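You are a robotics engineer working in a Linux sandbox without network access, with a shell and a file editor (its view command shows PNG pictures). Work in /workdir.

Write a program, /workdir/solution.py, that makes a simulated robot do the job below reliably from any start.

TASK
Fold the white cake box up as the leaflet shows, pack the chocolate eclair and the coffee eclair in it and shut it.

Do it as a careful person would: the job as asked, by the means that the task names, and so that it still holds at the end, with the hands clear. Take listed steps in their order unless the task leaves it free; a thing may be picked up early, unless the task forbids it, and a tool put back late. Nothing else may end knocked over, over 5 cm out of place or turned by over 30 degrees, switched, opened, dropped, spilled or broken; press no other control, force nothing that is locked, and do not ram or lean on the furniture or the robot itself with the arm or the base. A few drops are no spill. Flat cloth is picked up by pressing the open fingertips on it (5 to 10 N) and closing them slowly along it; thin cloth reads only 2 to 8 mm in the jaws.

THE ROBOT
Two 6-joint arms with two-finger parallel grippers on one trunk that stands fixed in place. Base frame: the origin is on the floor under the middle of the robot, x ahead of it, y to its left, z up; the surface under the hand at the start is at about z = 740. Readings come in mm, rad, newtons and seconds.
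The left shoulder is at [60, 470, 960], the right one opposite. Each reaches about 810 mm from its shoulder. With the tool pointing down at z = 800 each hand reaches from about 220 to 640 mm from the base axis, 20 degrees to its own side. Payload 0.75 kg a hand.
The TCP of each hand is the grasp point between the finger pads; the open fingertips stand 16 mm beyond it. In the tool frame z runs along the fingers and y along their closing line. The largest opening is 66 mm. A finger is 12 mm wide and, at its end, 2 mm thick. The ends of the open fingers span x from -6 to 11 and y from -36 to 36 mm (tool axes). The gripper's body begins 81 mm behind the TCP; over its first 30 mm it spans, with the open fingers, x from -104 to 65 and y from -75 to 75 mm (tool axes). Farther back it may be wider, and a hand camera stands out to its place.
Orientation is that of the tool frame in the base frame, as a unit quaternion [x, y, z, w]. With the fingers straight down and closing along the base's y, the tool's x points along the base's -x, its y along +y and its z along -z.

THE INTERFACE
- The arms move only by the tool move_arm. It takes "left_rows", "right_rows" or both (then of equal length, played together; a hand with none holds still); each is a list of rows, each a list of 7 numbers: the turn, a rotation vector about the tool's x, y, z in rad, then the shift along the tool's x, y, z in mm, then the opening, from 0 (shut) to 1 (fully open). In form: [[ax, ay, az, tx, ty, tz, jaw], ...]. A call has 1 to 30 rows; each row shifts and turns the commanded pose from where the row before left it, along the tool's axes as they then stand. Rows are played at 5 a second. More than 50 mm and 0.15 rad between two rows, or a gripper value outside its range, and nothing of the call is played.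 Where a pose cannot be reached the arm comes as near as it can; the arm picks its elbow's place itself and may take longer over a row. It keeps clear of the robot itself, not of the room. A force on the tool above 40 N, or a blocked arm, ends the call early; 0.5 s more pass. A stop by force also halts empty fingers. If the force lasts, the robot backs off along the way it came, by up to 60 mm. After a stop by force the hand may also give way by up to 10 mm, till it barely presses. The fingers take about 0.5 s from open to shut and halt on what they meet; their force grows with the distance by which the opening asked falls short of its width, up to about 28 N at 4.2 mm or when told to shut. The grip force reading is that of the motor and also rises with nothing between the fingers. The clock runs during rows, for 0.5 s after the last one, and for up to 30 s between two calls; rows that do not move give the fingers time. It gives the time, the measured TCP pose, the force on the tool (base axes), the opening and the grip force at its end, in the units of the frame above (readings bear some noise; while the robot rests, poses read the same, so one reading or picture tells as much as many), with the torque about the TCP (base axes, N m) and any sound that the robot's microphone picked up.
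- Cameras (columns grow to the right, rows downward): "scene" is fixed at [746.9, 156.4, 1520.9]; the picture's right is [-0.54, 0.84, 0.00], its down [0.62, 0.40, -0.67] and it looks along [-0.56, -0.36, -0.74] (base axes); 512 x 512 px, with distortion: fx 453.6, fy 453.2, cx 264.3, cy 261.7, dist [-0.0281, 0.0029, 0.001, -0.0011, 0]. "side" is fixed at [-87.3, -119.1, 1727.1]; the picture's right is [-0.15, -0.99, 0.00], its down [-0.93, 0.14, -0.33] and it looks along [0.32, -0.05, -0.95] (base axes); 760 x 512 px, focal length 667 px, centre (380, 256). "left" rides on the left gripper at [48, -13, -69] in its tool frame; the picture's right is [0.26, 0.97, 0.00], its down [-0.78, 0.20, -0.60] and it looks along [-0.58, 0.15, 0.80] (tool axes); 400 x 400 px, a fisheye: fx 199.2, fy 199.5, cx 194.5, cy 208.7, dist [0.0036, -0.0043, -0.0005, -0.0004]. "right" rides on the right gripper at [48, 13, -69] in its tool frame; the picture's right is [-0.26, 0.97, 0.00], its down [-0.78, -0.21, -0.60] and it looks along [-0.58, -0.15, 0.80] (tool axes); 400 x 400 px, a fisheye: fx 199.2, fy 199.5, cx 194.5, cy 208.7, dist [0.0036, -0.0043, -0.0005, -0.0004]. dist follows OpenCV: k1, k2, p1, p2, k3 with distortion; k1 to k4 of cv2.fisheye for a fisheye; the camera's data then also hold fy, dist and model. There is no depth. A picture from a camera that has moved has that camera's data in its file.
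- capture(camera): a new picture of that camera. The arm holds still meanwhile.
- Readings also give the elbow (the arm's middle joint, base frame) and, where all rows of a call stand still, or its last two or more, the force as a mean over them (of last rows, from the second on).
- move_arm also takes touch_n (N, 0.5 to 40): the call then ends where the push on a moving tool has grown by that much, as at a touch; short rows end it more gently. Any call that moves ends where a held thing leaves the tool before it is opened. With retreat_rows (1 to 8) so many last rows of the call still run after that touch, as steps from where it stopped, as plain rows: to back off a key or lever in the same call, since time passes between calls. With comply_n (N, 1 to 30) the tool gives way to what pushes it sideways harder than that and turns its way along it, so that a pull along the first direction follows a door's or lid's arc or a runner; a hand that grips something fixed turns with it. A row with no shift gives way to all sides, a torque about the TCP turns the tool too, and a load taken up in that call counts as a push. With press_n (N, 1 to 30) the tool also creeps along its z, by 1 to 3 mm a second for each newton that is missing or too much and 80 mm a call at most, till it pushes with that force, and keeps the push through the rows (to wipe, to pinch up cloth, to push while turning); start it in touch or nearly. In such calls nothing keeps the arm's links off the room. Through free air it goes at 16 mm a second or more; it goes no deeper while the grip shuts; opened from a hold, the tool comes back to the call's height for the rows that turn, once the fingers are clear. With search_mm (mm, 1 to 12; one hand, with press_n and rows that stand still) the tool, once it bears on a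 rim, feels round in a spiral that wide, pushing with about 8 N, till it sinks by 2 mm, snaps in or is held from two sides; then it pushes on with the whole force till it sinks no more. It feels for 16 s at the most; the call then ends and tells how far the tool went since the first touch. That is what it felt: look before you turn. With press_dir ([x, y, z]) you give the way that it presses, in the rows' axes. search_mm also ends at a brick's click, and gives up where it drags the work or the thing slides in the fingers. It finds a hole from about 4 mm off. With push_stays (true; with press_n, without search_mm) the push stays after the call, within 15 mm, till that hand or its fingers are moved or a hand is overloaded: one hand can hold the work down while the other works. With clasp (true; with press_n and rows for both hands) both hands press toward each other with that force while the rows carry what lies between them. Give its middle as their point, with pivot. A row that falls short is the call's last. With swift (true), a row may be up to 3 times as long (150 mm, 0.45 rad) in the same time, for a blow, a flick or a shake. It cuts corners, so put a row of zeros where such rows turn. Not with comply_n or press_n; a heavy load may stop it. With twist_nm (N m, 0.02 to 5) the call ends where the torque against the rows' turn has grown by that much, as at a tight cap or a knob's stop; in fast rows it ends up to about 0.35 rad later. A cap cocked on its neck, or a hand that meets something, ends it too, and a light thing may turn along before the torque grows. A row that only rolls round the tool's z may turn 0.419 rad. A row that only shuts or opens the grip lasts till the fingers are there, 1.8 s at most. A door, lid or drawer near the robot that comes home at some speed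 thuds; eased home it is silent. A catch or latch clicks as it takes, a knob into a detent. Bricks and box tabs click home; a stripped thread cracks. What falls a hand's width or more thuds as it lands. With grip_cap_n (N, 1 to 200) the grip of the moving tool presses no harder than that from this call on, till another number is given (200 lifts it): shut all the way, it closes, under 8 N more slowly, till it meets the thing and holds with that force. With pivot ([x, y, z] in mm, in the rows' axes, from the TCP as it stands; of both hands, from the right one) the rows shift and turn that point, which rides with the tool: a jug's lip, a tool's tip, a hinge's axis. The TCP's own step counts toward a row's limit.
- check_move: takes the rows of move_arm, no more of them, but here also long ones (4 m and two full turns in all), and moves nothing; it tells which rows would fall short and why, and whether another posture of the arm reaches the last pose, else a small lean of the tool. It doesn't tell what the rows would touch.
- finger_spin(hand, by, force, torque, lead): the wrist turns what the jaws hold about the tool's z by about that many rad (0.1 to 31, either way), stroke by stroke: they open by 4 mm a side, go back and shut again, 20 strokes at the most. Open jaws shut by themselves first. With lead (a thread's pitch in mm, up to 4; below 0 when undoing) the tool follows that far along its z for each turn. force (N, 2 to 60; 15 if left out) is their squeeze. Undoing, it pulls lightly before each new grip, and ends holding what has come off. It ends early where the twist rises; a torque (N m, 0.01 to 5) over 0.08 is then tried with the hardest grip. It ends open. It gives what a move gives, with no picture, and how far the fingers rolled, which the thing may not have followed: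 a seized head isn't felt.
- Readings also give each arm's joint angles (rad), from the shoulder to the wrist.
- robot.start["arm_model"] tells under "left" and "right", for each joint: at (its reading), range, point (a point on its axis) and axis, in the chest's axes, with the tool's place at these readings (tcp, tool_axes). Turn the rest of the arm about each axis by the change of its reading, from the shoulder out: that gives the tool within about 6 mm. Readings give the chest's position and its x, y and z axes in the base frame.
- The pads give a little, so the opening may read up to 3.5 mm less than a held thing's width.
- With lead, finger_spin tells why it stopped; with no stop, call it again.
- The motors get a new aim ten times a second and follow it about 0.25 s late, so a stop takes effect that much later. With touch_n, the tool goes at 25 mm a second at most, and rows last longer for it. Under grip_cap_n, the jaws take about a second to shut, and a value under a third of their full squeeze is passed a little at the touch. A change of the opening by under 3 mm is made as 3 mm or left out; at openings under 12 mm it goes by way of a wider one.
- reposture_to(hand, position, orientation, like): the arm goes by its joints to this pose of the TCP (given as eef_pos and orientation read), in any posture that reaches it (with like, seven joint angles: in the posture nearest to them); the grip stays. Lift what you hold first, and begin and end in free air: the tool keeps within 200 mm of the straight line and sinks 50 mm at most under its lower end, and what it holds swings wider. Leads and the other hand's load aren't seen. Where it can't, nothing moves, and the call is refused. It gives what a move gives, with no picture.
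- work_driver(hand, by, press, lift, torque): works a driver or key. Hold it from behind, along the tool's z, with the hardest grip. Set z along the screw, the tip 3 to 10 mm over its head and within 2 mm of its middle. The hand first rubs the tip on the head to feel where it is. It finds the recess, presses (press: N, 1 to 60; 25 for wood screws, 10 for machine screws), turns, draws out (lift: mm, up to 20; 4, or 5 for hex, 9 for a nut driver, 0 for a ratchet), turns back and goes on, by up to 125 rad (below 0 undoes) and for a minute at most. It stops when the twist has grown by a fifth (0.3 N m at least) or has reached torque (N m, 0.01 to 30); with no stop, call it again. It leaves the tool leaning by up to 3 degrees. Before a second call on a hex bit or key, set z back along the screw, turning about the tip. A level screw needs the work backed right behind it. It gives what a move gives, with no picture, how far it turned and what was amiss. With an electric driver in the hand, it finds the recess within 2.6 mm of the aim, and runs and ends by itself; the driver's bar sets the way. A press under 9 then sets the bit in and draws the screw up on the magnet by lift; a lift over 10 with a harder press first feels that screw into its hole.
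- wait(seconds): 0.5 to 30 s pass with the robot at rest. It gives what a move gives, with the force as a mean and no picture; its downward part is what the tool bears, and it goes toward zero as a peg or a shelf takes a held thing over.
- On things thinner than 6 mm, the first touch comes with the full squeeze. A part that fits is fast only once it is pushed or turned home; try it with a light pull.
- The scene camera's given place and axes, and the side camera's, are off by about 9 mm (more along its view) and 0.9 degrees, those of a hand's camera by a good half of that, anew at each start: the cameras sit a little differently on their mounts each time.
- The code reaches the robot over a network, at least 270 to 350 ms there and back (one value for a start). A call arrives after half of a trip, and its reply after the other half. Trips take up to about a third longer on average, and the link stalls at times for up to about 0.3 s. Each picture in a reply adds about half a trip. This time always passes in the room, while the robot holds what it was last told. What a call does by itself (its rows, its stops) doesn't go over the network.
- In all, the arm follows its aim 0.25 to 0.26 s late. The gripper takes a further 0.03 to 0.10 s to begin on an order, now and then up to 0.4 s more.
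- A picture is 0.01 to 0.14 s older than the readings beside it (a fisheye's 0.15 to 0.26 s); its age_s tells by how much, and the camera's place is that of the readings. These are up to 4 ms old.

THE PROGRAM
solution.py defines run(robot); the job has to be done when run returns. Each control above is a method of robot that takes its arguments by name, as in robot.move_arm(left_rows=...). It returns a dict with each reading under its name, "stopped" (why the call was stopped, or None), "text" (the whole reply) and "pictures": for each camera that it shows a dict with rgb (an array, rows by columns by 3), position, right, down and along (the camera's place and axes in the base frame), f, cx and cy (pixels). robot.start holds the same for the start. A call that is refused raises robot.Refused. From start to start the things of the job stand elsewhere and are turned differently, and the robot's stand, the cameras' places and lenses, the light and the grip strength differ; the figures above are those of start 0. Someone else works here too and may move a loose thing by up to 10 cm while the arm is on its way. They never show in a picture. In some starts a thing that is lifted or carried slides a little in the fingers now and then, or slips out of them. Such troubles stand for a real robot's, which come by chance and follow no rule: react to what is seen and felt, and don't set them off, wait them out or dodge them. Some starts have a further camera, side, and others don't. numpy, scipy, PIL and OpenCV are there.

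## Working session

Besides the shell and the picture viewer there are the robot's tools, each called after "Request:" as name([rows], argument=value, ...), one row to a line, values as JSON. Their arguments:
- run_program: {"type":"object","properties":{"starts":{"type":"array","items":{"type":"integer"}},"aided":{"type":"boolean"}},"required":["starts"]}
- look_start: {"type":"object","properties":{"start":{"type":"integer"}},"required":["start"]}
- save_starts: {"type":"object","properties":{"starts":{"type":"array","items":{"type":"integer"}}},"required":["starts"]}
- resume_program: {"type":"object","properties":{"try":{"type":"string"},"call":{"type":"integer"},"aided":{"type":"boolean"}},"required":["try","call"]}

Start 0 reads:
time_s: 0.0
left_eef_pos: [284.9, 41.1, 1059.8]
left_orientation: [0.002, 1.0, 0.007, -0.004]
left_wrist_force: [0.0, 1.0, 0.2]
left_ft_torque: [-0.07, 0.0, 0.0]
left_grip_width: 66.0
left_finger_force: 0.0
left_joint angles: [1.087, 0.492, 0.0, 0.866, 0.002, 1.799, 1.082]
left_elbow: [150.0, 298.0, 1196.1]
right_eef_pos: [401.5, -360.3, 1024.3]
right_orientation: [0.0, 1.0, -0.004, -0.006]
right_wrist_force: [0.9, -0.5, 0.4]
right_ft_torque: [0.06, -0.05, 0.0]
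right_grip_width: 66.0
right_finger_force: 0.0
right_joint angles: [0.312, 0.014, 0.0, 1.676, -0.002, 1.468, 0.312]
right_elbow: [120.1, -451.0, 1258.9]
chest position: [-0.0, 0.2, 960.0]
chest axes: [[1.0, 0.0, 0.0], [0.0, 1.0, 0.0], [0.0, 0.0, 1.0]]
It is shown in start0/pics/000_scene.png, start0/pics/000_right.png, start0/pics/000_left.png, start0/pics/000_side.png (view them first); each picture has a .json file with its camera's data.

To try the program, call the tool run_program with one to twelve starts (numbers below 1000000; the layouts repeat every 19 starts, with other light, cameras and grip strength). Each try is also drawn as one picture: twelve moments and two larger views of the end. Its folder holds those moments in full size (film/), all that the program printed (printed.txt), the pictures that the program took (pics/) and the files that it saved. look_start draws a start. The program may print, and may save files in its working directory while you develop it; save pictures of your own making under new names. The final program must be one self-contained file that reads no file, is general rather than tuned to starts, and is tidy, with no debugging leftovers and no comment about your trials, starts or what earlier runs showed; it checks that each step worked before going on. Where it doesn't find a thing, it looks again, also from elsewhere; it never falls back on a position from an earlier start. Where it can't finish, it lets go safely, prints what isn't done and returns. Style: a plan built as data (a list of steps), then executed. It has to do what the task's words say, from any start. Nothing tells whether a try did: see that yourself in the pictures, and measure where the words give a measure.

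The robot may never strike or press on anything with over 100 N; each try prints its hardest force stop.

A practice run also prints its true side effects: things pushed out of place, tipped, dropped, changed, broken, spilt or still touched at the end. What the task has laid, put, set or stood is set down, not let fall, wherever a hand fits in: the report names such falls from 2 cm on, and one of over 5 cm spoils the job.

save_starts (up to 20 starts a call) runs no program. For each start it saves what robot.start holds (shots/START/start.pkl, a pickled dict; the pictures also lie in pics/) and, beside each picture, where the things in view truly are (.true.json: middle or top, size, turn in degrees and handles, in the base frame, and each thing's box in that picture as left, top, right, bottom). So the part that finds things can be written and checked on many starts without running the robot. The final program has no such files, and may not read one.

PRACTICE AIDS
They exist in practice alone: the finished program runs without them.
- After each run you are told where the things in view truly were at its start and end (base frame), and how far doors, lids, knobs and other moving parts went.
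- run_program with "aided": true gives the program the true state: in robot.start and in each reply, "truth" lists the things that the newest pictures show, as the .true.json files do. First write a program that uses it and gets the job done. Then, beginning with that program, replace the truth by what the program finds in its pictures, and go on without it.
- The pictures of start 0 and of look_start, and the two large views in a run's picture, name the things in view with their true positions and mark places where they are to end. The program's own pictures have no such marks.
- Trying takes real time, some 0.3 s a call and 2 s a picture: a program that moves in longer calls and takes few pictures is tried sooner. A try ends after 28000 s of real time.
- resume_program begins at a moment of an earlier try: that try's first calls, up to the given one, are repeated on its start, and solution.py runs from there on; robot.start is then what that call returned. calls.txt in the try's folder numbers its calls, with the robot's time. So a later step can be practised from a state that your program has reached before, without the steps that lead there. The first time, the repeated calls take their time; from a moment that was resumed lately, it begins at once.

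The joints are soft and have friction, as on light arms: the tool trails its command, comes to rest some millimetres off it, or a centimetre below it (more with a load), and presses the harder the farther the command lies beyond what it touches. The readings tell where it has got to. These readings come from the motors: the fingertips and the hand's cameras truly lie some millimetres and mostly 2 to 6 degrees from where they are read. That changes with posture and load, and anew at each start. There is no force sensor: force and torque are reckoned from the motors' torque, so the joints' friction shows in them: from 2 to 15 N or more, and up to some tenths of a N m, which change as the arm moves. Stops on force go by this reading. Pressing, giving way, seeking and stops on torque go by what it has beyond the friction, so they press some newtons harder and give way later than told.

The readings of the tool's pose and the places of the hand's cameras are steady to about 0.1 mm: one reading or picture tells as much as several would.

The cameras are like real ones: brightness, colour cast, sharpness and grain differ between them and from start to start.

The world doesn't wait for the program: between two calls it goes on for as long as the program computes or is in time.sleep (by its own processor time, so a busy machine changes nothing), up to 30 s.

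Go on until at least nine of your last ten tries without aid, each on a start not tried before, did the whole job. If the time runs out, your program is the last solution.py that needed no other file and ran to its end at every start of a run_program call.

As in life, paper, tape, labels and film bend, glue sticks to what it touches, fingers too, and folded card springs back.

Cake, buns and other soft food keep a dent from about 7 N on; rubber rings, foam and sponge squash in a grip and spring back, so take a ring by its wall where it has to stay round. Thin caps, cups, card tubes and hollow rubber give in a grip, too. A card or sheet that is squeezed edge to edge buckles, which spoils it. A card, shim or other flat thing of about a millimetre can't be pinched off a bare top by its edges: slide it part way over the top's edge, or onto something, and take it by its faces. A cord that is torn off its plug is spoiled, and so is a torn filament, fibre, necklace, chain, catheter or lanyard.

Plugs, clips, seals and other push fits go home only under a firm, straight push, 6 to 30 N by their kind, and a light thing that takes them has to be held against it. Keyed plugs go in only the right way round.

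```bash
cd /workdir; ls -laR . | head -100; nproc; free -g; python3 -c "import sys, numpy, scipy, cv2, PIL; print(sys.version, numpy.__version__, scipy.__version__, cv2.__version__, PIL.__version__)"
```

```text
.:
total 16
drwxr-xr-x  4 agent agent 4096 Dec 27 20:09 .
drwxr-xr-x 22 root  root  4096 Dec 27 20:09 ..
drwxr-xr-x  2 agent agent 4096 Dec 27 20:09 pics
drwxr-xr-x  3 agent agent 4096 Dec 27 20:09 start0

./pics:
total 8
drwxr-xr-x 2 agent agent 4096 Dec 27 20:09 .
drwxr-xr-x 4 agent agent 4096 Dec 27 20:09 ..

./start0:
total 12
drwxr-xr-x 3 agent agent 4096 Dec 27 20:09 .
drwxr-xr-x 4 agent agent 4096 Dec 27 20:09 ..
drwxr-xr-x 2 agent agent 4096 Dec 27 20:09 pics

./start0/pics:
total 1468
drwxr-xr-x 2 agent agent   4096 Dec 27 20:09 .
drwxr-xr-x 3 agent agent   4096 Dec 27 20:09 ..
-rw-r--r-- 1 agent agent    273 Jan  1  1970 000_left.json
-rw-r--r-- 1 agent agent 242163 Jan  1  1970 000_left.png
-rw-r--r-- 1 agent agent    277 Jan  1  1970 000_right.json
-rw-r--r-- 1 agent agent 244380 Jan  1  1970 000_right.png
-rw-r--r-- 1 agent agent    274 Jan  1  1970 000_scene.json
-rw-r--r-- 1 agent agent 420737 Jan  1  1970 000_scene.png
-rw-r--r-- 1 agent agent    198 Jan  1  1970 000_side.json
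-rw-r--r-- 1 agent agent 562541 Jan  1  1970 000_side.png
2
               total        used        free      shared  buff/cache   available
Mem:               3           0           3           0           0           3
Swap:              0           0           0
3.13.15 (main, Aug  5 2026, 12:25:43) [GCC 15.3.0] 2.3.5 1.16.1 4.12.0 12.3.0
```

View /workdir/start0/pics/000_scene.png

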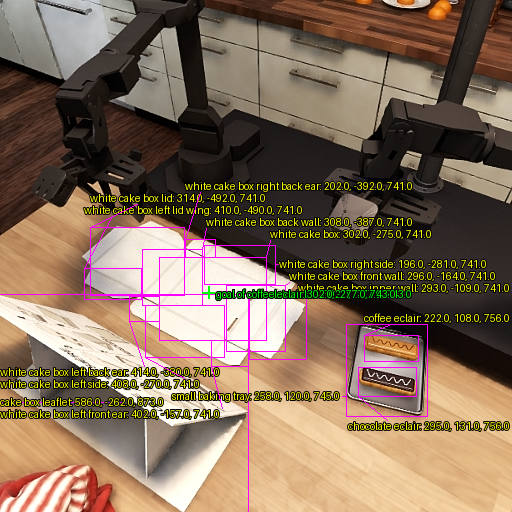

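View /workdir/start0/pics/000_side.png

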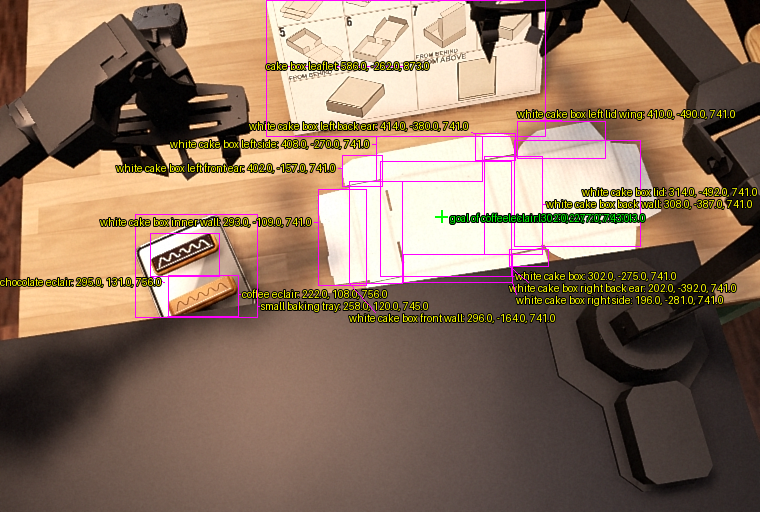

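View /workdir/start0/pics/000_left.png

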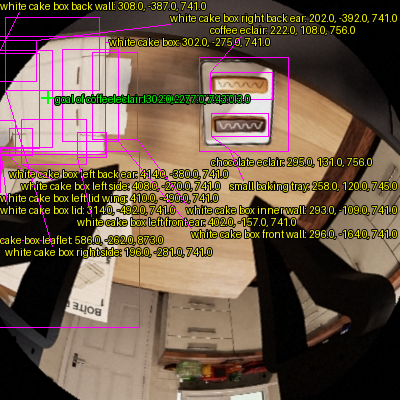

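View /workdir/start0/pics/000_right.png

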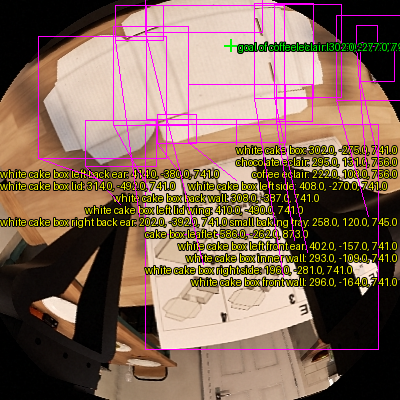

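Request:
save_starts(starts=[0,1,2,3,4,5,6,7,8,9,10,11,12,13,14,15,16,17,18])

```text
shots/0: start.pkl, pics/000_scene.true.json, pics/000_right.true.json, pics/000_left.true.json, pics/000_side.true.json
shots/1: start.pkl, pics/000_scene.true.json, pics/000_right.true.json, pics/000_left.true.json, pics/000_side.true.json
shots/2: start.pkl, pics/000_scene.true.json, pics/000_right.true.json, pics/000_left.true.json, pics/000_side.true.json
shots/3: start.pkl, pics/000_scene.true.json, pics/000_right.true.json, pics/000_left.true.json, pics/000_side.true.json
shots/4: start.pkl, pics/000_scene.true.json, pics/000_right.true.json, pics/000_left.true.json, pics/000_side.true.json
shots/5: start.pkl, pics/000_scene.true.json, pics/000_right.true.json, pics/000_left.true.json, pics/000_side.true.json
shots/6: start.pkl, pics/000_scene.true.json, pics/000_right.true.json, pics/000_left.true.json, pics/000_side.true.json
shots/7: start.pkl, pics/000_scene.true.json, pics/000_right.true.json, pics/000_left.true.json, pics/000_side.true.json
shots/8: start.pkl, pics/000_scene.true.json, pics/000_right.true.json, pics/000_left.true.json, pics/000_side.true.json
shots/9: start.pkl, pics/000_scene.true.json, pics/000_right.true.json, pics/000_left.true.json, pics/000_side.true.json
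shots/10: start.pkl, pics/000_scene.true.json, pics/000_right.true.json, pics/000_left.true.json, pics/000_side.true.json
shots/11: start.pkl, pics/000_scene.true.json, pics/000_right.true.json, pics/000_left.true.json, pics/000_side.true.json
shots/12: start.pkl, pics/000_scene.true.json, pics/000_right.true.json, pics/000_left.true.json, pics/000_side.true.json
shots/13: start.pkl, pics/000_scene.true.json, pics/000_right.true.json, pics/000_left.true.json, pics/000_side.true.json
shots/14: start.pkl, pics/000_scene.true.json, pics/000_right.true.json, pics/000_left.true.json, pics/000_side.true.json
shots/15: start.pkl, pics/000_scene.true.json, pics/000_right.true.json, pics/000_left.true.json, pics/000_side.true.json
shots/16: start.pkl, pics/000_scene.true.json, pics/000_right.true.json, pics/000_left.true.json, pics/000_side.true.json
shots/17: start.pkl, pics/000_scene.true.json, pics/000_right.true.json, pics/000_left.true.json, pics/000_side.true.json
shots/18: start.pkl, pics/000_scene.true.json, pics/000_right.true.json, pics/000_left.true.json, pics/000_side.true.json
```

```bash
cd /workdir; cat start0/pics/*.json; ls -R shots | head -40
```

```text
{"position": [237.4, 27.9, 1130.5], "right": [-0.2516, 0.9677, 0.0148], "down": [0.7813, 0.1941, 0.5932], "along": [0.5712, 0.1608, -0.8049], "f": 199.2, "cx": 194.5, "cy": 208.7, "fy": 199.5, "dist": [0.0036, -0.0043, -0.0005, -0.0004], "model": "fisheye", "age_s": 0.242}{"position": [352.9, -346.9, 1095.0], "right": [0.2564, 0.9665, -0.0099], "down": [0.7824, -0.2016, 0.5893], "along": [0.5676, -0.1589, -0.8079], "f": 199.2, "cx": 194.5, "cy": 208.7, "fy": 199.5, "dist": [0.0036, -0.0043, -0.0005, -0.0004], "model": "fisheye", "age_s": 0.228}{"position": [746.9, 156.4, 1520.9], "right": [-0.5415, 0.8407, 0.0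], "down": [0.6249, 0.4026, -0.6689], "along": [-0.5623, -0.3622, -0.7434], "f": 453.6, "cx": 264.3, "cy": 261.7, "fy": 453.2, "dist": [-0.0281, 0.0029, 0.001, -0.0011, 0], "model": "radial", "age_s": 0.047}{"position": [-87.3, -119.1, 1727.1], "right": [-0.1461, -0.9893, 0.0], "down": [-0.9349, 0.1381, -0.3268], "along": [0.3233, -0.0478, -0.9451], "f": 666.6, "cx": 380.0, "cy": 256.0, "age_s": 0.094}shots:
0
1
10
11
12
13
14
15
16
17
18
2
3
4
5
6
7
8
9

shots/0:
pics
start.pkl

shots/0/pics:
000_left.json
000_left.png
000_left.true.json
000_right.json
000_right.png
000_right.true.json
000_scene.json
000_scene.png
000_scene.true.json
000_side.json
000_side.png
000_side.true.json

shots/1:
```

```bash
cd /workdir; python3 - <<'E'
import json,pickle
d=json.load(open('shots/0/pics/000_side.true.json'))
print(json.dumps(d)[:6000])
s=pickle.load(open('shots/0/start.pkl','rb'))
for k,v in s.items():
    if k=='pictures':
        for c,p in v.items(): print(c,{a:(b if a!='rgb' else b.shape) for a,b in p.items()})
    else: print(k,':',v)
E
```

```text
{"time_s": 0.0, "things": [{"name": "white cake box", "centre": [302.0, -275.0, 741.0], "size": [163.0, 173.0, 3.0], "yaw": -177.0, "tilt": 0, "foot_top_z": [740.0, 743.0], "box": [380, 161, 511, 276]}, {"name": "chocolate eclair", "centre": [295.0, 131.0, 756.0], "size": [32.0, 105.0, 24.0], "yaw": -162.0, "tilt": 0, "foot_top_z": [744.0, 767.0], "box": [150, 233, 219, 276]}, {"name": "white cake box inside", "top": [302.0, -277.0, 743.0], "size": [136.0, 136.0], "yaw": -177.0}, {"name": "coffee eclair", "centre": [222.0, 108.0, 756.0], "size": [32.0, 105.0, 24.0], "yaw": -162.0, "tilt": 0, "foot_top_z": [744.0, 767.0], "box": [168, 275, 238, 316]}, {"name": "white cake box left back ear", "centre": [414.0, -380.0, 741.0], "handles":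 [[405.0, -402.0, 741.0]], "moves": "turns", "axis": [-1.0, -0.05, 0.0], "pivot": [413.0, -353.0, 741.0], "now": 0.0, "shut_open": [90.0, 0.0], "box": [475, 133, 515, 160]}, {"name": "cake box leaflet", "centre": [586.0, -262.0, 873.0], "size": [420.0, 193.0, 265.0], "yaw": -87.0, "tilt": 0, "foot_top_z": [740.0, 1005.0], "box": [266, 0, 545, 136]}, {"name": "white cake box left side", "centre": [408.0, -270.0, 741.0], "moves": "turns", "axis": [0.05, -1.0, 0.0], "pivot": [383.0, -271.0, 741.0], "now": 0.0, "shut_open": [90.0, 0.0], "box": [376, 136, 482, 181]}, {"name": "white cake box back wall", "centre": [308.0, -387.0, 741.0], "moves": "turns", "axis": [-1.0, -0.05, 0.0], "pivot": [307.0, -362.0, 741.0], "now": -0.0, "shut_open": [90.0, 0.0], "box": [484, 156, 542, 254]}, {"name": "white cake box left lid wing", "centre": [410.0, -490.0, 741.0], "handles": [[425.0, -501.0, 741.0]], "moves": "turns", "axis": [0.05, -1.0, 0.0], "pivot": [391.0, -488.0, 741.0], "now": 0.0, "shut_open": [90.0, 0.0], "box": [517, 121, 605, 158]}, {"name": "white cake box lid", "centre": [314.0, -492.0, 741.0], "moves": "turns", "axis": [-1.0, -0.05, 0.0], "pivot": [309.0, -411.0, 741.0], "now": 0.0, "shut_open": [90.0, 0.0], "box": [514, 140, 640, 246]}, {"name": "small baking tray", "centre": [258.0, 120.0, 745.0], "size": [170.0, 140.0, 10.0], "yaw": -162.0, "tilt": 0, "foot_top_z": [740.0, 750.0], "box": [135, 214, 257, 317]}, {"name": "white cake box right back ear", "centre": [202.0, -392.0, 741.0], "handles": [[208.0, -412.0, 741.0]], "moves": "turns", "axis": [-1.0, -0.05, 0.0], "pivot": [200.0, -364.0, 741.0], "now": 0.0, "shut_open": [90.0, 0.0], "box": [509, 249, 548, 266]}, {"name": "white cake box left front ear", "centre": [402.0, -157.0, 741.0], "handles": [[391.0, -135.0,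 741.0]], "moves": "turns", "axis": [1.0, 0.05, 0.0], "pivot": [404.0, -186.0, 741.0], "now": -0.0, "shut_open": [90.0, 0.0], "box": [342, 155, 382, 186]}, {"name": "white cake box inner wall", "centre": [293.0, -109.0, 741.0], "handles": [[292.0, -93.0, 741.0]], "moves": "turns", "axis": [1.0, 0.05, 0.0], "pivot": [294.0, -133.0, 741.0], "now": 0.0, "shut_open": [90.0, 0.0], "box": [318, 189, 366, 285]}, {"name": "white cake box right side", "centre": [196.0, -281.0, 741.0], "moves": "turns", "axis": [-0.05, 1.0, 0.0], "pivot": [221.0, -280.0, 741.0], "now": 0.0, "shut_open": [90.0, 0.0], "box": [403, 254, 512, 282]}, {"name": "white cake box front wall", "centre": [296.0, -164.0, 741.0], "moves": "turns", "axis": [1.0, 0.05, 0.0], "pivot": [297.0, -189.0, 741.0], "now": -0.0, "shut_open": [90.0, 0.0], "box": [349, 181, 402, 283]}]}
stopped : None
text : time_s: 0.0
left_eef_pos: [284.9, 41.1, 1059.8]
left_orientation: [0.002, 1.0, 0.007, -0.004]
left_wrist_force: [0.0, 1.0, 0.2]
left_ft_torque: [-0.07, 0.0, 0.0]
left_grip_width: 66.0
left_finger_force: 0.0
left_joint angles: [1.087, 0.492, 0.0, 0.866, 0.002, 1.799, 1.082]
left_elbow: [150.0, 298.0, 1196.1]
right_eef_pos: [401.5, -360.3, 1024.3]
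right_orientation: [0.0, 1.0, -0.004, -0.006]
right_wrist_force: [0.9, -0.5, 0.4]
right_ft_torque: [0.06, -0.05, 0.0]
right_grip_width: 66.0
right_finger_force: 0.0
right_joint angles: [0.312, 0.014, 0.0, 1.676, -0.002, 1.468, 0.312]
right_elbow: [120.1, -451.0, 1258.9]
chest position: [-0.0, 0.2, 960.0]
chest axes: [[1.0, 0.0, 0.0], [0.0, 1.0, 0.0], [0.0, 0.0, 1.0]]
time_s : 0.0
left_eef_pos : [284.9, 41.1, 1059.8]
left_orientation : [0.002, 1.0, 0.007, -0.004]
left_wrist_force : [0.0, 1.0, 0.2]
left_ft_torque : [-0.07, 0.0, 0.0]
left_grip_width : 66.0
left_finger_force : 0.0
left_joint angles : [1.087, 0.492, 0.0, 0.866, 0.002, 1.799, 1.082]
left_elbow : [150.0, 298.0, 1196.1]
right_eef_pos : [401.5, -360.3, 1024.3]
right_orientation : [0.0, 1.0, -0.004, -0.006]
right_wrist_force : [0.9, -0.5, 0.4]
right_ft_torque : [0.06, -0.05, 0.0]
right_grip_width : 66.0
right_finger_force : 0.0
right_joint angles : [0.312, 0.014, 0.0, 1.676, -0.002, 1.468, 0.312]
right_elbow : [120.1, -451.0, 1258.9]
chest position : [-0.0, 0.2, 960.0]
chest axes : [[1.0, 0.0, 0.0], [0.0, 1.0, 0.0], [0.0, 0.0, 1.0]]
scene {'position': array([ 746.9,  156.4, 1520.9]), 'right': array([-0.5415,  0.8407,  0.    ]), 'down': array([ 0.6249,  0.4026, -0.6689]), 'along': array([-0.5623, -0.3622, -0.7434]), 'f': 453.6, 'cx': 264.3, 'cy': 261.7, 'fy': 453.2, 'dist': array([-0.0281,  0.0029,  0.001 , -0.0011,  0.    ]), 'model': 'radial', 'age_s': 0.047, 'rgb': (512, 512, 3)}
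right {'position': array([ 352.9, -346.9, 1095. ]), 'right': array([ 0.2564,  0.9665, -0.0099]), 'down': array([ 0.7824, -0.2016,  0.5893]), 'along': array([ 0.5676, -0.1589, -0.8079]), 'f': 199.2, 'cx': 194.5, 'cy': 208.7, 'fy': 199.5, 'dist': array([ 0.0036, -0.0043, -0.0005, -0.0004]), 'model': 'fisheye', 'age_s': 0.228, 'rgb': (400, 400, 3)}
left {'position': array([ 237.4,   27.9, 1130.5]), 'right': array([-0.2516,  0.9677,  0.0148]), 'down': array([0.7813, 0.1941, 0.5932]), 'along': array([ 0.5712,  0.1608, -0.8049]), 'f': 199.2, 'cx': 194.5, 'cy': 208.7, 'fy': 199.5, 'dist': array([ 0.0036, -0.0043, -0.0005, -0.0004]), 'model': 'fisheye', 'age_s': 0.242, 'rgb': (400, 400, 3)}
side {'position': array([ -87.3, -119.1, 1727.1]), 'right': array([-0.1461, -0.9893,  0.    ]), 'down': array([-0.9349,  0.1381, -0.3268]), 'along': array([ 0.3233, -0.0478, -0.9451]), 'f': 666.6, 'cx': 380.0, 'cy': 256.0, 'age_s': 0.094, 'rgb': (512, 760, 3)}
arm_model : {'left': {'at': [1.08699, 0.49201, 0.0, 0.86621, 0.0014, 1.79978, 1.08228], 'range': [[-3.05433, 3.05433], [-1.81514, 1.22173], [0.0, 0.0], [0.03491, 3.10669], [-3.05433, 3.05433], [-1.8326, 2.19911], [-3.05433, 3.05433]], 'point': [[60.0, 470.0, -48.1], [60.0, 470.0, 0.0], [60.0, 470.0, 0.0], [150.3, 298.1, 236.3], [241.3, 125.0, 278.5], [286.7, 38.5, 299.6], [285.8, 39.9, 194.8]], 'axis': [[0.0, 0.0, -1.0], [0.8853, 0.4651, 0.0], [0.0, 0.0, 0.0], [0.8853, 0.4651, 0.0], [-0.4546, 0.8653, -0.211], [0.8854, 0.4649, -0.0013], [0.0088, -0.0138, 0.9999]], 'slides': [False, False, False, False, False, False, False], 'tcp': [285.0, 41.2, 99.9], 'tool_axes': [[-1.0, 0.0042, 0.008], [0.0043, 0.9999, 0.0138], [-0.008, 0.0138, -0.9999]]}, 'right': {'at': [0.31189, 0.01309, 0.0, 1.67482, -0.00227, 1.4673, 0.31154], 'range': [[-3.05433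, 3.05433], [-1.81514, 1.22173], [0.0, 0.0], [0.03491, 3.10669], [-3.05433, 3.05433], [-1.8326, 2.19911], [-3.05433, 3.05433]], 'point': [[60.0, -470.0, -48.0], [60.0, -470.0, 0.0], [60.0, -470.0, 0.0], [120.4, -450.5, 299.2], [309.5, -389.6, 275.8], [404.0, -359.1, 264.1], [402.7, -359.7, 159.4]], 'axis': [[0.0, 0.0, 1.0], [-0.3069, 0.9517, 0.0], [0.0, 0.0, 0.0], [-0.3069, 0.9517, 0.0], [0.9452, 0.3048, -0.1169], [-0.3072, 0.9517, -0.0022], [-0.0123, -0.0063, -0.9999]], 'slides': [False, False, False, False, False, False, False], 'tcp': [401.6, -360.3, 64.4], 'tool_axes': [[-0.9999, 0.0002, 0.0115], [0.0002, 1.0, -0.0063], [-0.0115, -0.0063, -0.9999]]}}
```

```bash
cd /workdir; mkdir -p v; python3 - <<'E'
import cv2
for n in ['side','scene','right']:
    im=cv2.imread(f'shots/0/pics/000_{n}.png')
    cv2.imwrite(f'v/{n}.png',cv2.resize(im,None,fx=2,fy=2,interpolation=cv2.INTER_CUBIC))
E
```

```text
(no output)
```

View /workdir/v/side.png

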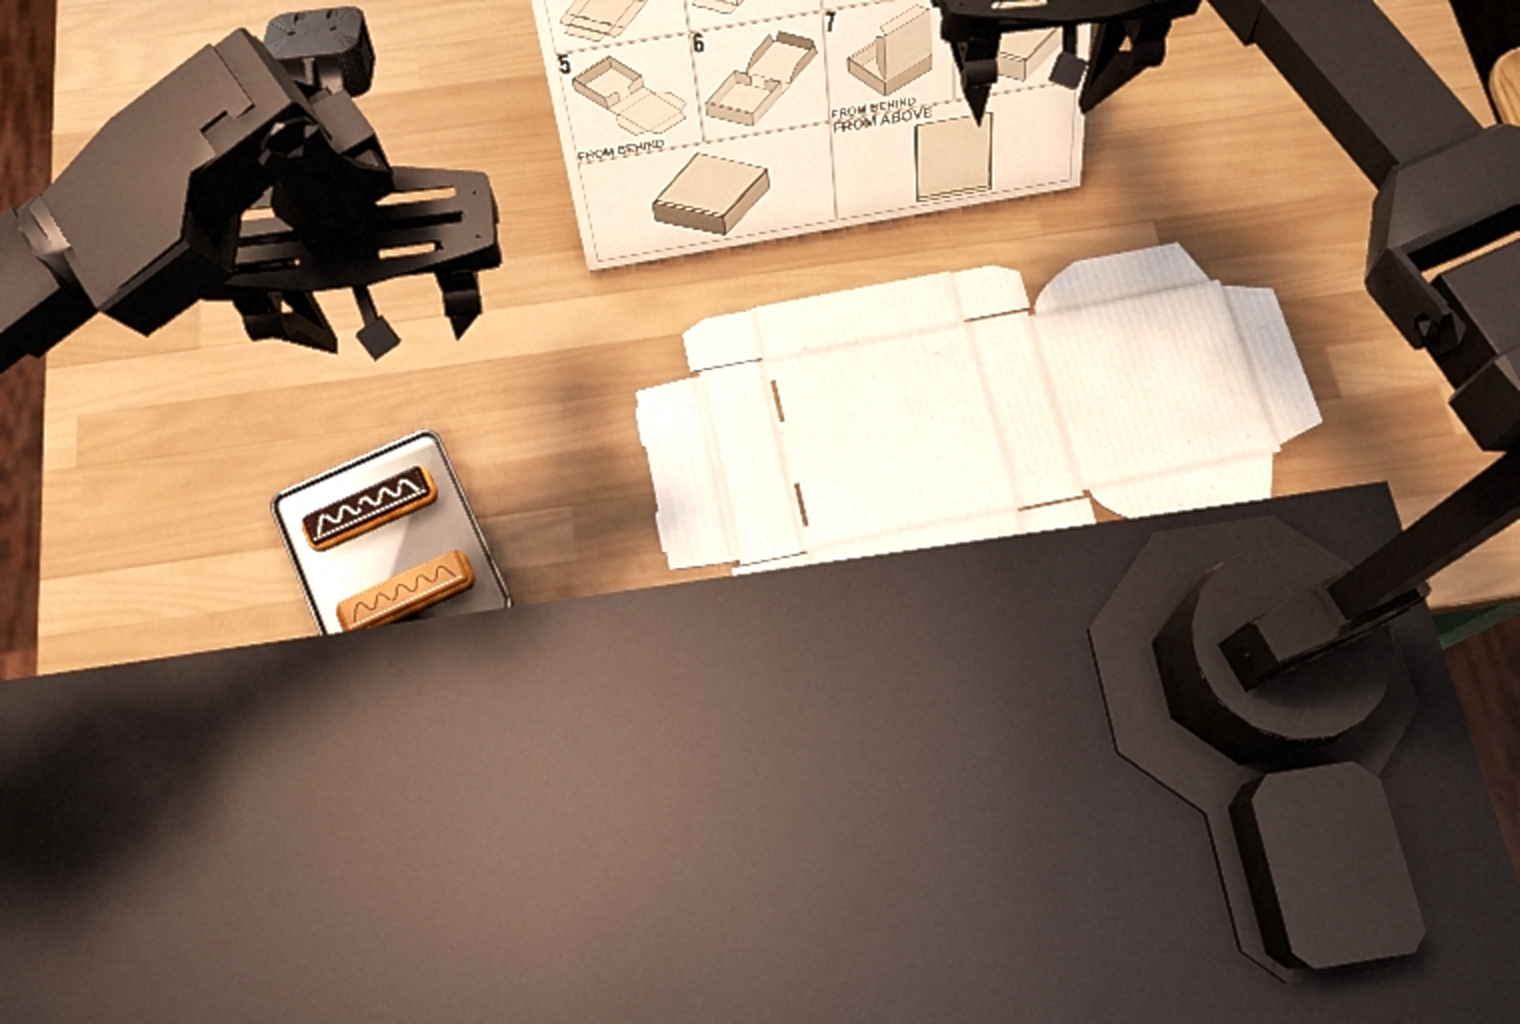

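View /workdir/v/scene.png

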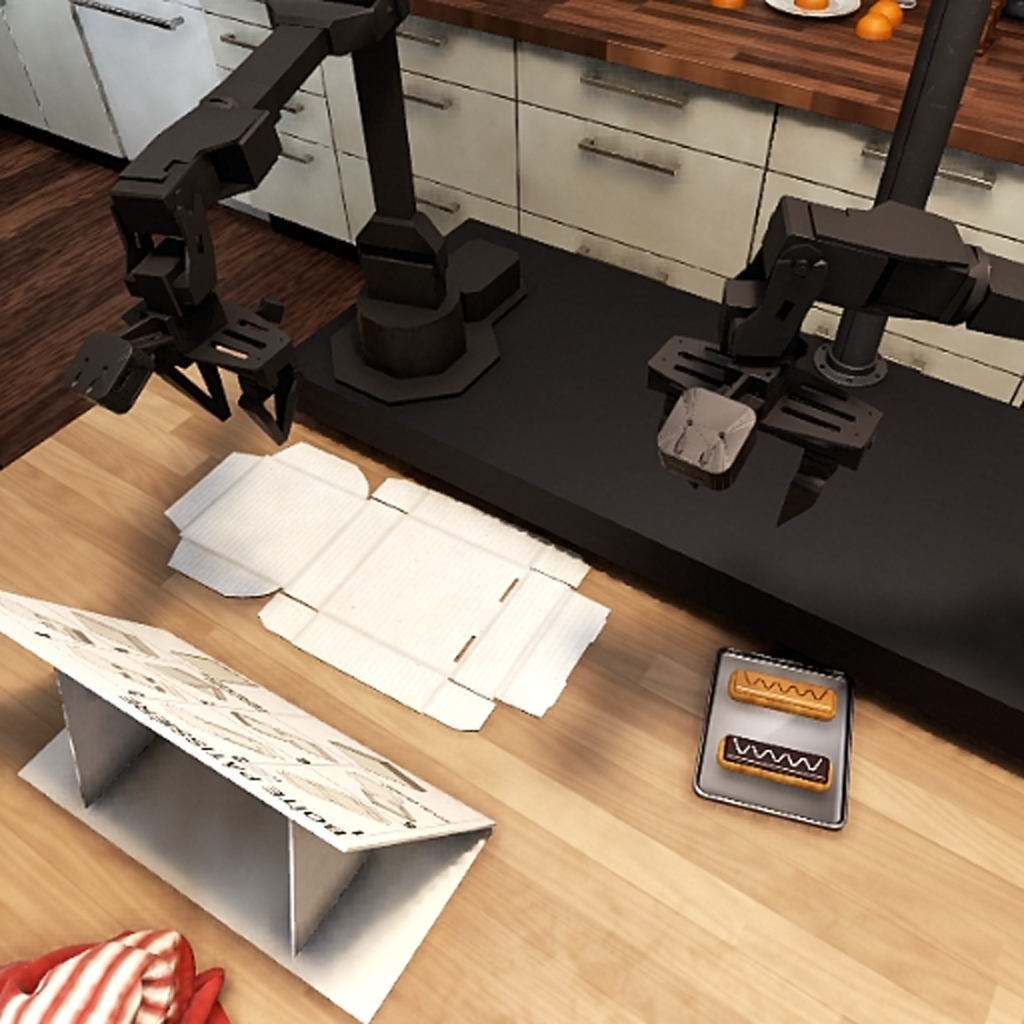

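View /workdir/v/right.png

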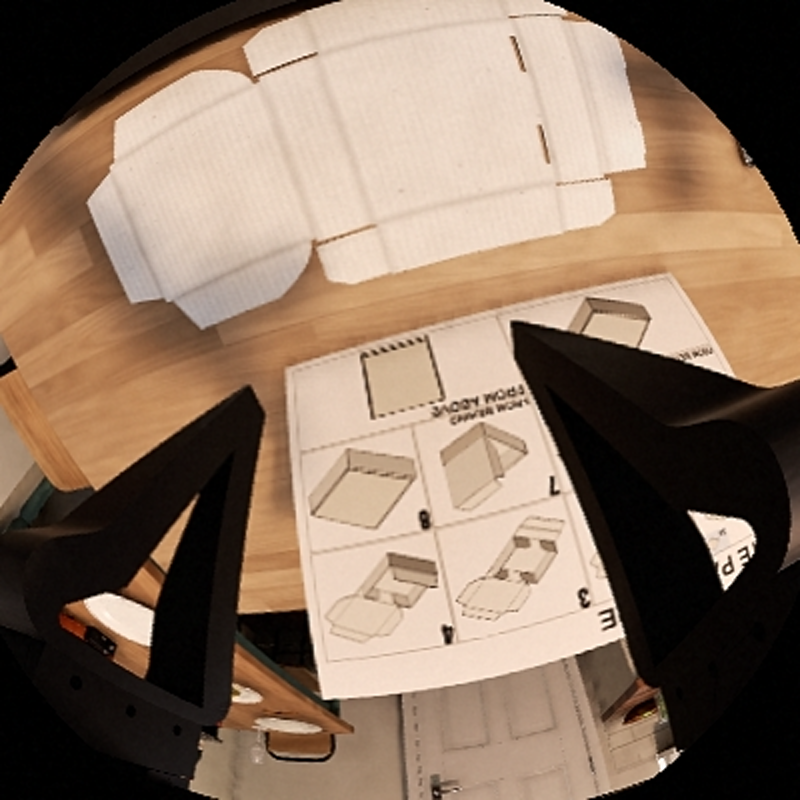

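```bash
cd /workdir; python3 - <<'E'
import cv2,json,pickle,numpy as np,glob
ims=[];ims2=[]
for s in range(19):
    things={}
    for f in glob.glob(f'shots/{s}/pics/*.true.json'):
        for t in json.load(open(f))['things']: things[t['name']]=t
    st=pickle.load(open(f'shots/{s}/start.pkl','rb'))
    print(s,list(st['pictures']),st['left_eef_pos'],st['right_eef_pos'],st['chest position'], st['pictures']['scene']['position'])
    for n,t in things.items():
        if 'moves' in t or 'inside' in n: continue
        print('   ',n,t.get('centre'),t.get('size'),t.get('yaw'))
    im=cv2.imread(f'shots/{s}/pics/000_scene.png'); cv2.putText(im,str(s),(5,30),0,1,(0,255,0),2); ims.append(cv2.resize(im,(384,384),interpolation=cv2.INTER_AREA))
    im=cv2.imread(f'shots/{s}/pics/000_side.png'); cv2.putText(im,str(s),(5,30),0,1,(0,255,0),2); ims2.append(cv2.resize(im,(456,307),interpolation=cv2.INTER_AREA))
ims.append(ims[0]*0);ims2.append(ims2[0]*0)
cv2.imwrite('v/m1.png',np.vstack([np.hstack(ims[i*5:i*5+5]) for i in range(4)]))
cv2.imwrite('v/m2.png',np.vstack([np.hstack(ims2[i*4:i*4+4]) for i in range(5)]))
E
```

```text
0 ['scene', 'right', 'left', 'side'] [284.9, 41.1, 1059.8] [401.5, -360.3, 1024.3] [-0.0, 0.2, 960.0] [ 746.9  156.4 1520.9]
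    white cake box [302.0, -275.0, 741.0] [163.0, 173.0, 3.0] -177.0
    chocolate eclair [295.0, 131.0, 756.0] [32.0, 105.0, 24.0] -162.0
    coffee eclair [222.0, 108.0, 756.0] [32.0, 105.0, 24.0] -162.0
    cake box leaflet [586.0, -262.0, 873.0] [420.0, 193.0, 265.0] -87.0
    small baking tray [258.0, 120.0, 745.0] [170.0, 140.0, 10.0] -162.0
1 ['scene', 'right', 'left', 'side'] [332.2, 253.1, 1075.8] [347.7, -52.6, 965.6] [-0.1, -0.0, 960.0] [ -223.  -1214.9  1933.6]
    white cake box [317.0, -82.0, 741.0] [163.0, 173.0, 3.0] 165.0
    chocolate eclair [384.0, 335.0, 756.0] [32.0, 105.0, 24.0] -143.0
    coffee eclair [324.0, 289.0, 756.0] [32.0, 105.0, 24.0] -143.0
    cake box leaflet [633.0, -140.0, 873.0] [420.0, 193.0, 265.0] -88.0
2 ['scene', 'right', 'left', 'side'] [335.8, 107.9, 1010.6] [429.8, -263.9, 987.4] [0.0, -0.1, 960.0] [  -86.6 -1165.4  1570.9]
    white cake box [349.0, -236.0, 741.0] [163.0, 173.0, 3.0] -177.0
    chocolate eclair [478.0, 201.0, 756.0] [32.0, 105.0, 24.0] -105.0
    coffee eclair [458.0, 127.0, 756.0] [32.0, 105.0, 24.0] -105.0
    cake box leaflet [674.0, -267.0, 873.0] [420.0, 193.0, 265.0] -89.0
    small baking tray [468.0, 164.0, 745.0] [170.0, 140.0, 10.0] -105.0
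3 ['scene', 'right', 'left', 'side'] [274.8, 87.1, 1071.5] [313.2, -162.9, 1056.5] [0.0, -0.0, 959.9] [  70.2 -875.6 1344.6]
    white cake box [362.0, -198.0, 741.0] [163.0, 173.0, 3.0] 169.0
    chocolate eclair [432.0, 193.0, 756.0] [32.0, 105.0, 24.0] -147.0
    coffee eclair [369.0, 151.0, 756.0] [32.0, 105.0, 24.0] -147.0
    small baking tray [400.0, 172.0, 745.0] [170.0, 140.0, 10.0] -147.0
4 ['scene', 'right', 'left', 'side'] [283.8, 50.5, 1074.6] [426.1, -292.8, 1046.0] [0.2, 0.0, 959.9] [   73.7 -1051.   1729.6]
    white cake box [461.0, -240.0, 741.0] [163.0, 173.0, 3.0] 164.0
    chocolate eclair [530.0, 117.0, 756.0] [32.0, 105.0, 24.0] 178.0
    coffee eclair [455.0, 120.0, 756.0] [32.0, 105.0, 24.0] 178.0
    cake box leaflet [729.0, -290.0, 873.0] [420.0, 193.0, 265.0] -89.0
5 ['scene', 'right', 'left', 'side'] [281.3, 63.3, 1043.5] [428.3, -308.8, 1028.7] [-0.0, -0.2, 960.0] [ -108.9 -1167.6  2160.3]
    white cake box [456.0, -298.0, 741.0] [163.0, 173.0, 3.0] -176.0
    chocolate eclair [453.0, 111.0, 756.0] [32.0, 105.0, 24.0] -146.0
    coffee eclair [390.0, 68.0, 756.0] [32.0, 105.0, 24.0] -146.0
    small baking tray [422.0, 90.0, 745.0] [170.0, 140.0, 10.0] -146.0
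6 ['scene', 'right', 'left', 'side'] [376.8, 314.7, 1047.6] [337.7, -99.9, 1004.9] [0.1, 0.2, 960.0] [-116.1  402.2 1513. ]
    white cake box [345.0, -47.0, 741.0] [163.0, 173.0, 3.0] 164.0
    chocolate eclair [354.0, 220.0, 756.0] [32.0, 105.0, 24.0] 67.0
    coffee eclair [384.0, 290.0, 756.0] [32.0, 105.0, 24.0] 67.0
    small baking tray [369.0, 255.0, 745.0] [170.0, 140.0, 10.0] 67.0
7 ['scene', 'right', 'left', 'side'] [315.2, 159.2, 1067.9] [263.4, -118.4, 1067.2] [-0.1, 0.1, 960.0] [ 324.6 -782.7 1555.8]
    white cake box [360.0, -211.0, 741.0] [163.0, 173.0, 3.0] 177.0
    chocolate eclair [443.0, 222.0, 756.0] [32.0, 105.0, 24.0] -145.0
    coffee eclair [381.0, 179.0, 756.0] [32.0, 105.0, 24.0] -145.0
    small baking tray [412.0, 201.0, 745.0] [170.0, 140.0, 10.0] -145.0
    cake box leaflet [609.0, -202.0, 873.0] [420.0, 193.0, 265.0] -100.0
8 ['scene', 'right', 'left', 'side'] [347.0, 60.4, 1000.8] [368.8, -325.2, 975.6] [-0.1, -0.1, 960.0] [ -85.1  426.8 1916. ]
    white cake box [379.0, -308.0, 741.0] [163.0, 173.0, 3.0] -173.0
    chocolate eclair [426.0, 165.0, 756.0] [32.0, 105.0, 24.0] -113.0
    coffee eclair [397.0, 95.0, 756.0] [32.0, 105.0, 24.0] -113.0
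    small baking tray [411.0, 130.0, 745.0] [170.0, 140.0, 10.0] -113.0
    cake box leaflet [620.0, -350.0, 873.0] [420.0, 193.0, 265.0] -89.0
9 ['scene', 'right', 'left', 'side'] [385.5, 158.0, 967.2] [419.5, -237.3, 986.2] [0.0, 0.1, 960.2] [  23.4 -750.2 1427.1]
    white cake box [343.0, -146.0, 741.0] [163.0, 173.0, 3.0] 169.0
    chocolate eclair [377.0, 201.0, 756.0] [32.0, 105.0, 24.0] -128.0
    coffee eclair [331.0, 141.0, 756.0] [32.0, 105.0, 24.0] -128.0
    small baking tray [354.0, 171.0, 745.0] [170.0, 140.0, 10.0] -128.0
    cake box leaflet [620.0, -190.0, 873.0] [420.0, 193.0, 265.0] -100.0
10 ['scene', 'right', 'left', 'side'] [367.2, 198.6, 1035.0] [336.3, -104.5, 971.8] [0.1, -0.1, 960.1] [1078.2 -589.3 1796.1]
    white cake box [360.0, -146.0, 741.0] [163.0, 173.0, 3.0] 166.0
    chocolate eclair [402.0, 209.0, 756.0] [32.0, 105.0, 24.0] 62.0
    coffee eclair [437.0, 277.0, 756.0] [32.0, 105.0, 24.0] 62.0
    small baking tray [420.0, 243.0, 745.0] [170.0, 140.0, 10.0] 62.0
11 ['scene', 'right', 'left', 'side'] [365.8, 201.2, 1025.0] [325.0, -136.6, 1036.0] [0.1, 0.1, 960.1] [ 806.3  345.2 1574.5]
    white cake box [358.0, -158.0, 741.0] [163.0, 173.0, 3.0] 164.0
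    chocolate eclair [452.0, 274.0, 756.0] [32.0, 105.0, 24.0] -147.0
    coffee eclair [388.0, 233.0, 756.0] [32.0, 105.0, 24.0] -147.0
    small baking tray [420.0, 254.0, 745.0] [170.0, 140.0, 10.0] -147.0
12 ['scene', 'right', 'left', 'side'] [454.7, 326.5, 1024.3] [288.0, -10.2, 1010.2] [0.1, -0.0, 960.1] [ 639.  -572.5 1463.8]
    white cake box [284.0, -47.0, 741.0] [163.0, 173.0, 3.0] -173.0
    chocolate eclair [365.0, 324.0, 756.0] [32.0, 105.0, 24.0] -164.0
    coffee eclair [292.0, 302.0, 756.0] [32.0, 105.0, 24.0] -164.0
    small baking tray [328.0, 313.0, 745.0] [170.0, 140.0, 10.0] -164.0
    cake box leaflet [578.0, -92.0, 873.0] [420.0, 193.0, 265.0] -85.0
13 ['scene', 'right', 'left', 'side'] [316.1, 158.5, 1037.6] [334.9, -109.5, 996.5] [-0.1, 0.1, 959.8] [  46.9 -773.6 1351. ]
    white cake box [326.0, -93.0, 741.0] [163.0, 173.0, 3.0] 166.0
    chocolate eclair [421.0, 221.0, 756.0] [32.0, 105.0, 24.0] -158.0
    coffee eclair [351.0, 193.0, 756.0] [32.0, 105.0, 24.0] -158.0
    small baking tray [386.0, 207.0, 745.0] [170.0, 140.0, 10.0] -158.0
14 ['scene', 'right', 'left', 'side'] [373.8, 185.1, 1014.5] [337.3, -101.4, 1015.4] [-0.0, 0.0, 960.0] [-167.2 -722.6 1364.9]
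    white cake box [400.0, -194.0, 741.0] [163.0, 173.0, 3.0] 175.0
    chocolate eclair [348.0, 199.0, 756.0] [32.0, 105.0, 24.0] 77.0
    coffee eclair [365.0, 273.0, 756.0] [32.0, 105.0, 24.0] 77.0
    small baking tray [356.0, 236.0, 745.0] [170.0, 140.0, 10.0] 77.0
    cake box leaflet [646.0, -208.0, 873.0] [420.0, 193.0, 265.0] -92.0
15 ['scene', 'right', 'left', 'side'] [336.8, 103.5, 981.4] [429.2, -237.1, 973.6] [-0.0, 0.0, 960.1] [  -99.8 -1068.   1502.7]
    white cake box [467.0, -165.0, 741.0] [163.0, 173.0, 3.0] 172.0
    chocolate eclair [382.0, 147.0, 756.0] [32.0, 105.0, 24.0] 2.0
    coffee eclair [458.0, 149.0, 756.0] [32.0, 105.0, 24.0] 2.0
    small baking tray [420.0, 148.0, 745.0] [170.0, 140.0, 10.0] 2.0
16 ['scene', 'right', 'left', 'side'] [275.1, 89.0, 1065.5] [385.9, -155.6, 983.1] [0.0, 0.0, 959.8] [ 141.6  600.3 1423.3]
    white cake box [436.0, -211.0, 741.0] [163.0, 173.0, 3.0] -176.0
    chocolate eclair [534.0, 267.0, 756.0] [32.0, 105.0, 24.0] -172.0
    coffee eclair [459.0, 257.0, 756.0] [32.0, 105.0, 24.0] -172.0
17 ['scene', 'right', 'left', 'side'] [345.3, 69.9, 1002.6] [429.5, -386.1, 970.0] [0.0, 0.1, 960.0] [ -81.3 -838.7 1353. ]
    white cake box [385.0, -240.0, 741.0] [163.0, 173.0, 3.0] 167.0
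    chocolate eclair [431.0, 89.0, 756.0] [32.0, 105.0, 24.0] 75.0
    coffee eclair [450.0, 163.0, 756.0] [32.0, 105.0, 24.0] 75.0
    cake box leaflet [650.0, -300.0, 873.0] [420.0, 193.0, 265.0] -91.0
    small baking tray [440.0, 126.0, 745.0] [170.0, 140.0, 10.0] 75.0
18 ['scene', 'right', 'left', 'side'] [356.8, 216.8, 1059.4] [344.9, -72.0, 966.6] [-0.0, -0.1, 960.2] [ 845.7  458.7 1441.1]
    white cake box [349.0, -184.0, 741.0] [163.0, 173.0, 3.0] -170.0
    chocolate eclair [315.0, 304.0, 756.0] [32.0, 105.0, 24.0] 7.0
    coffee eclair [390.0, 313.0, 756.0] [32.0, 105.0, 24.0] 7.0
    cake box leaflet [632.0, -148.0, 873.0] [420.0, 193.0, 265.0] -96.0
    small baking tray [353.0, 309.0, 745.0] [170.0, 140.0, 10.0] 7.0
```

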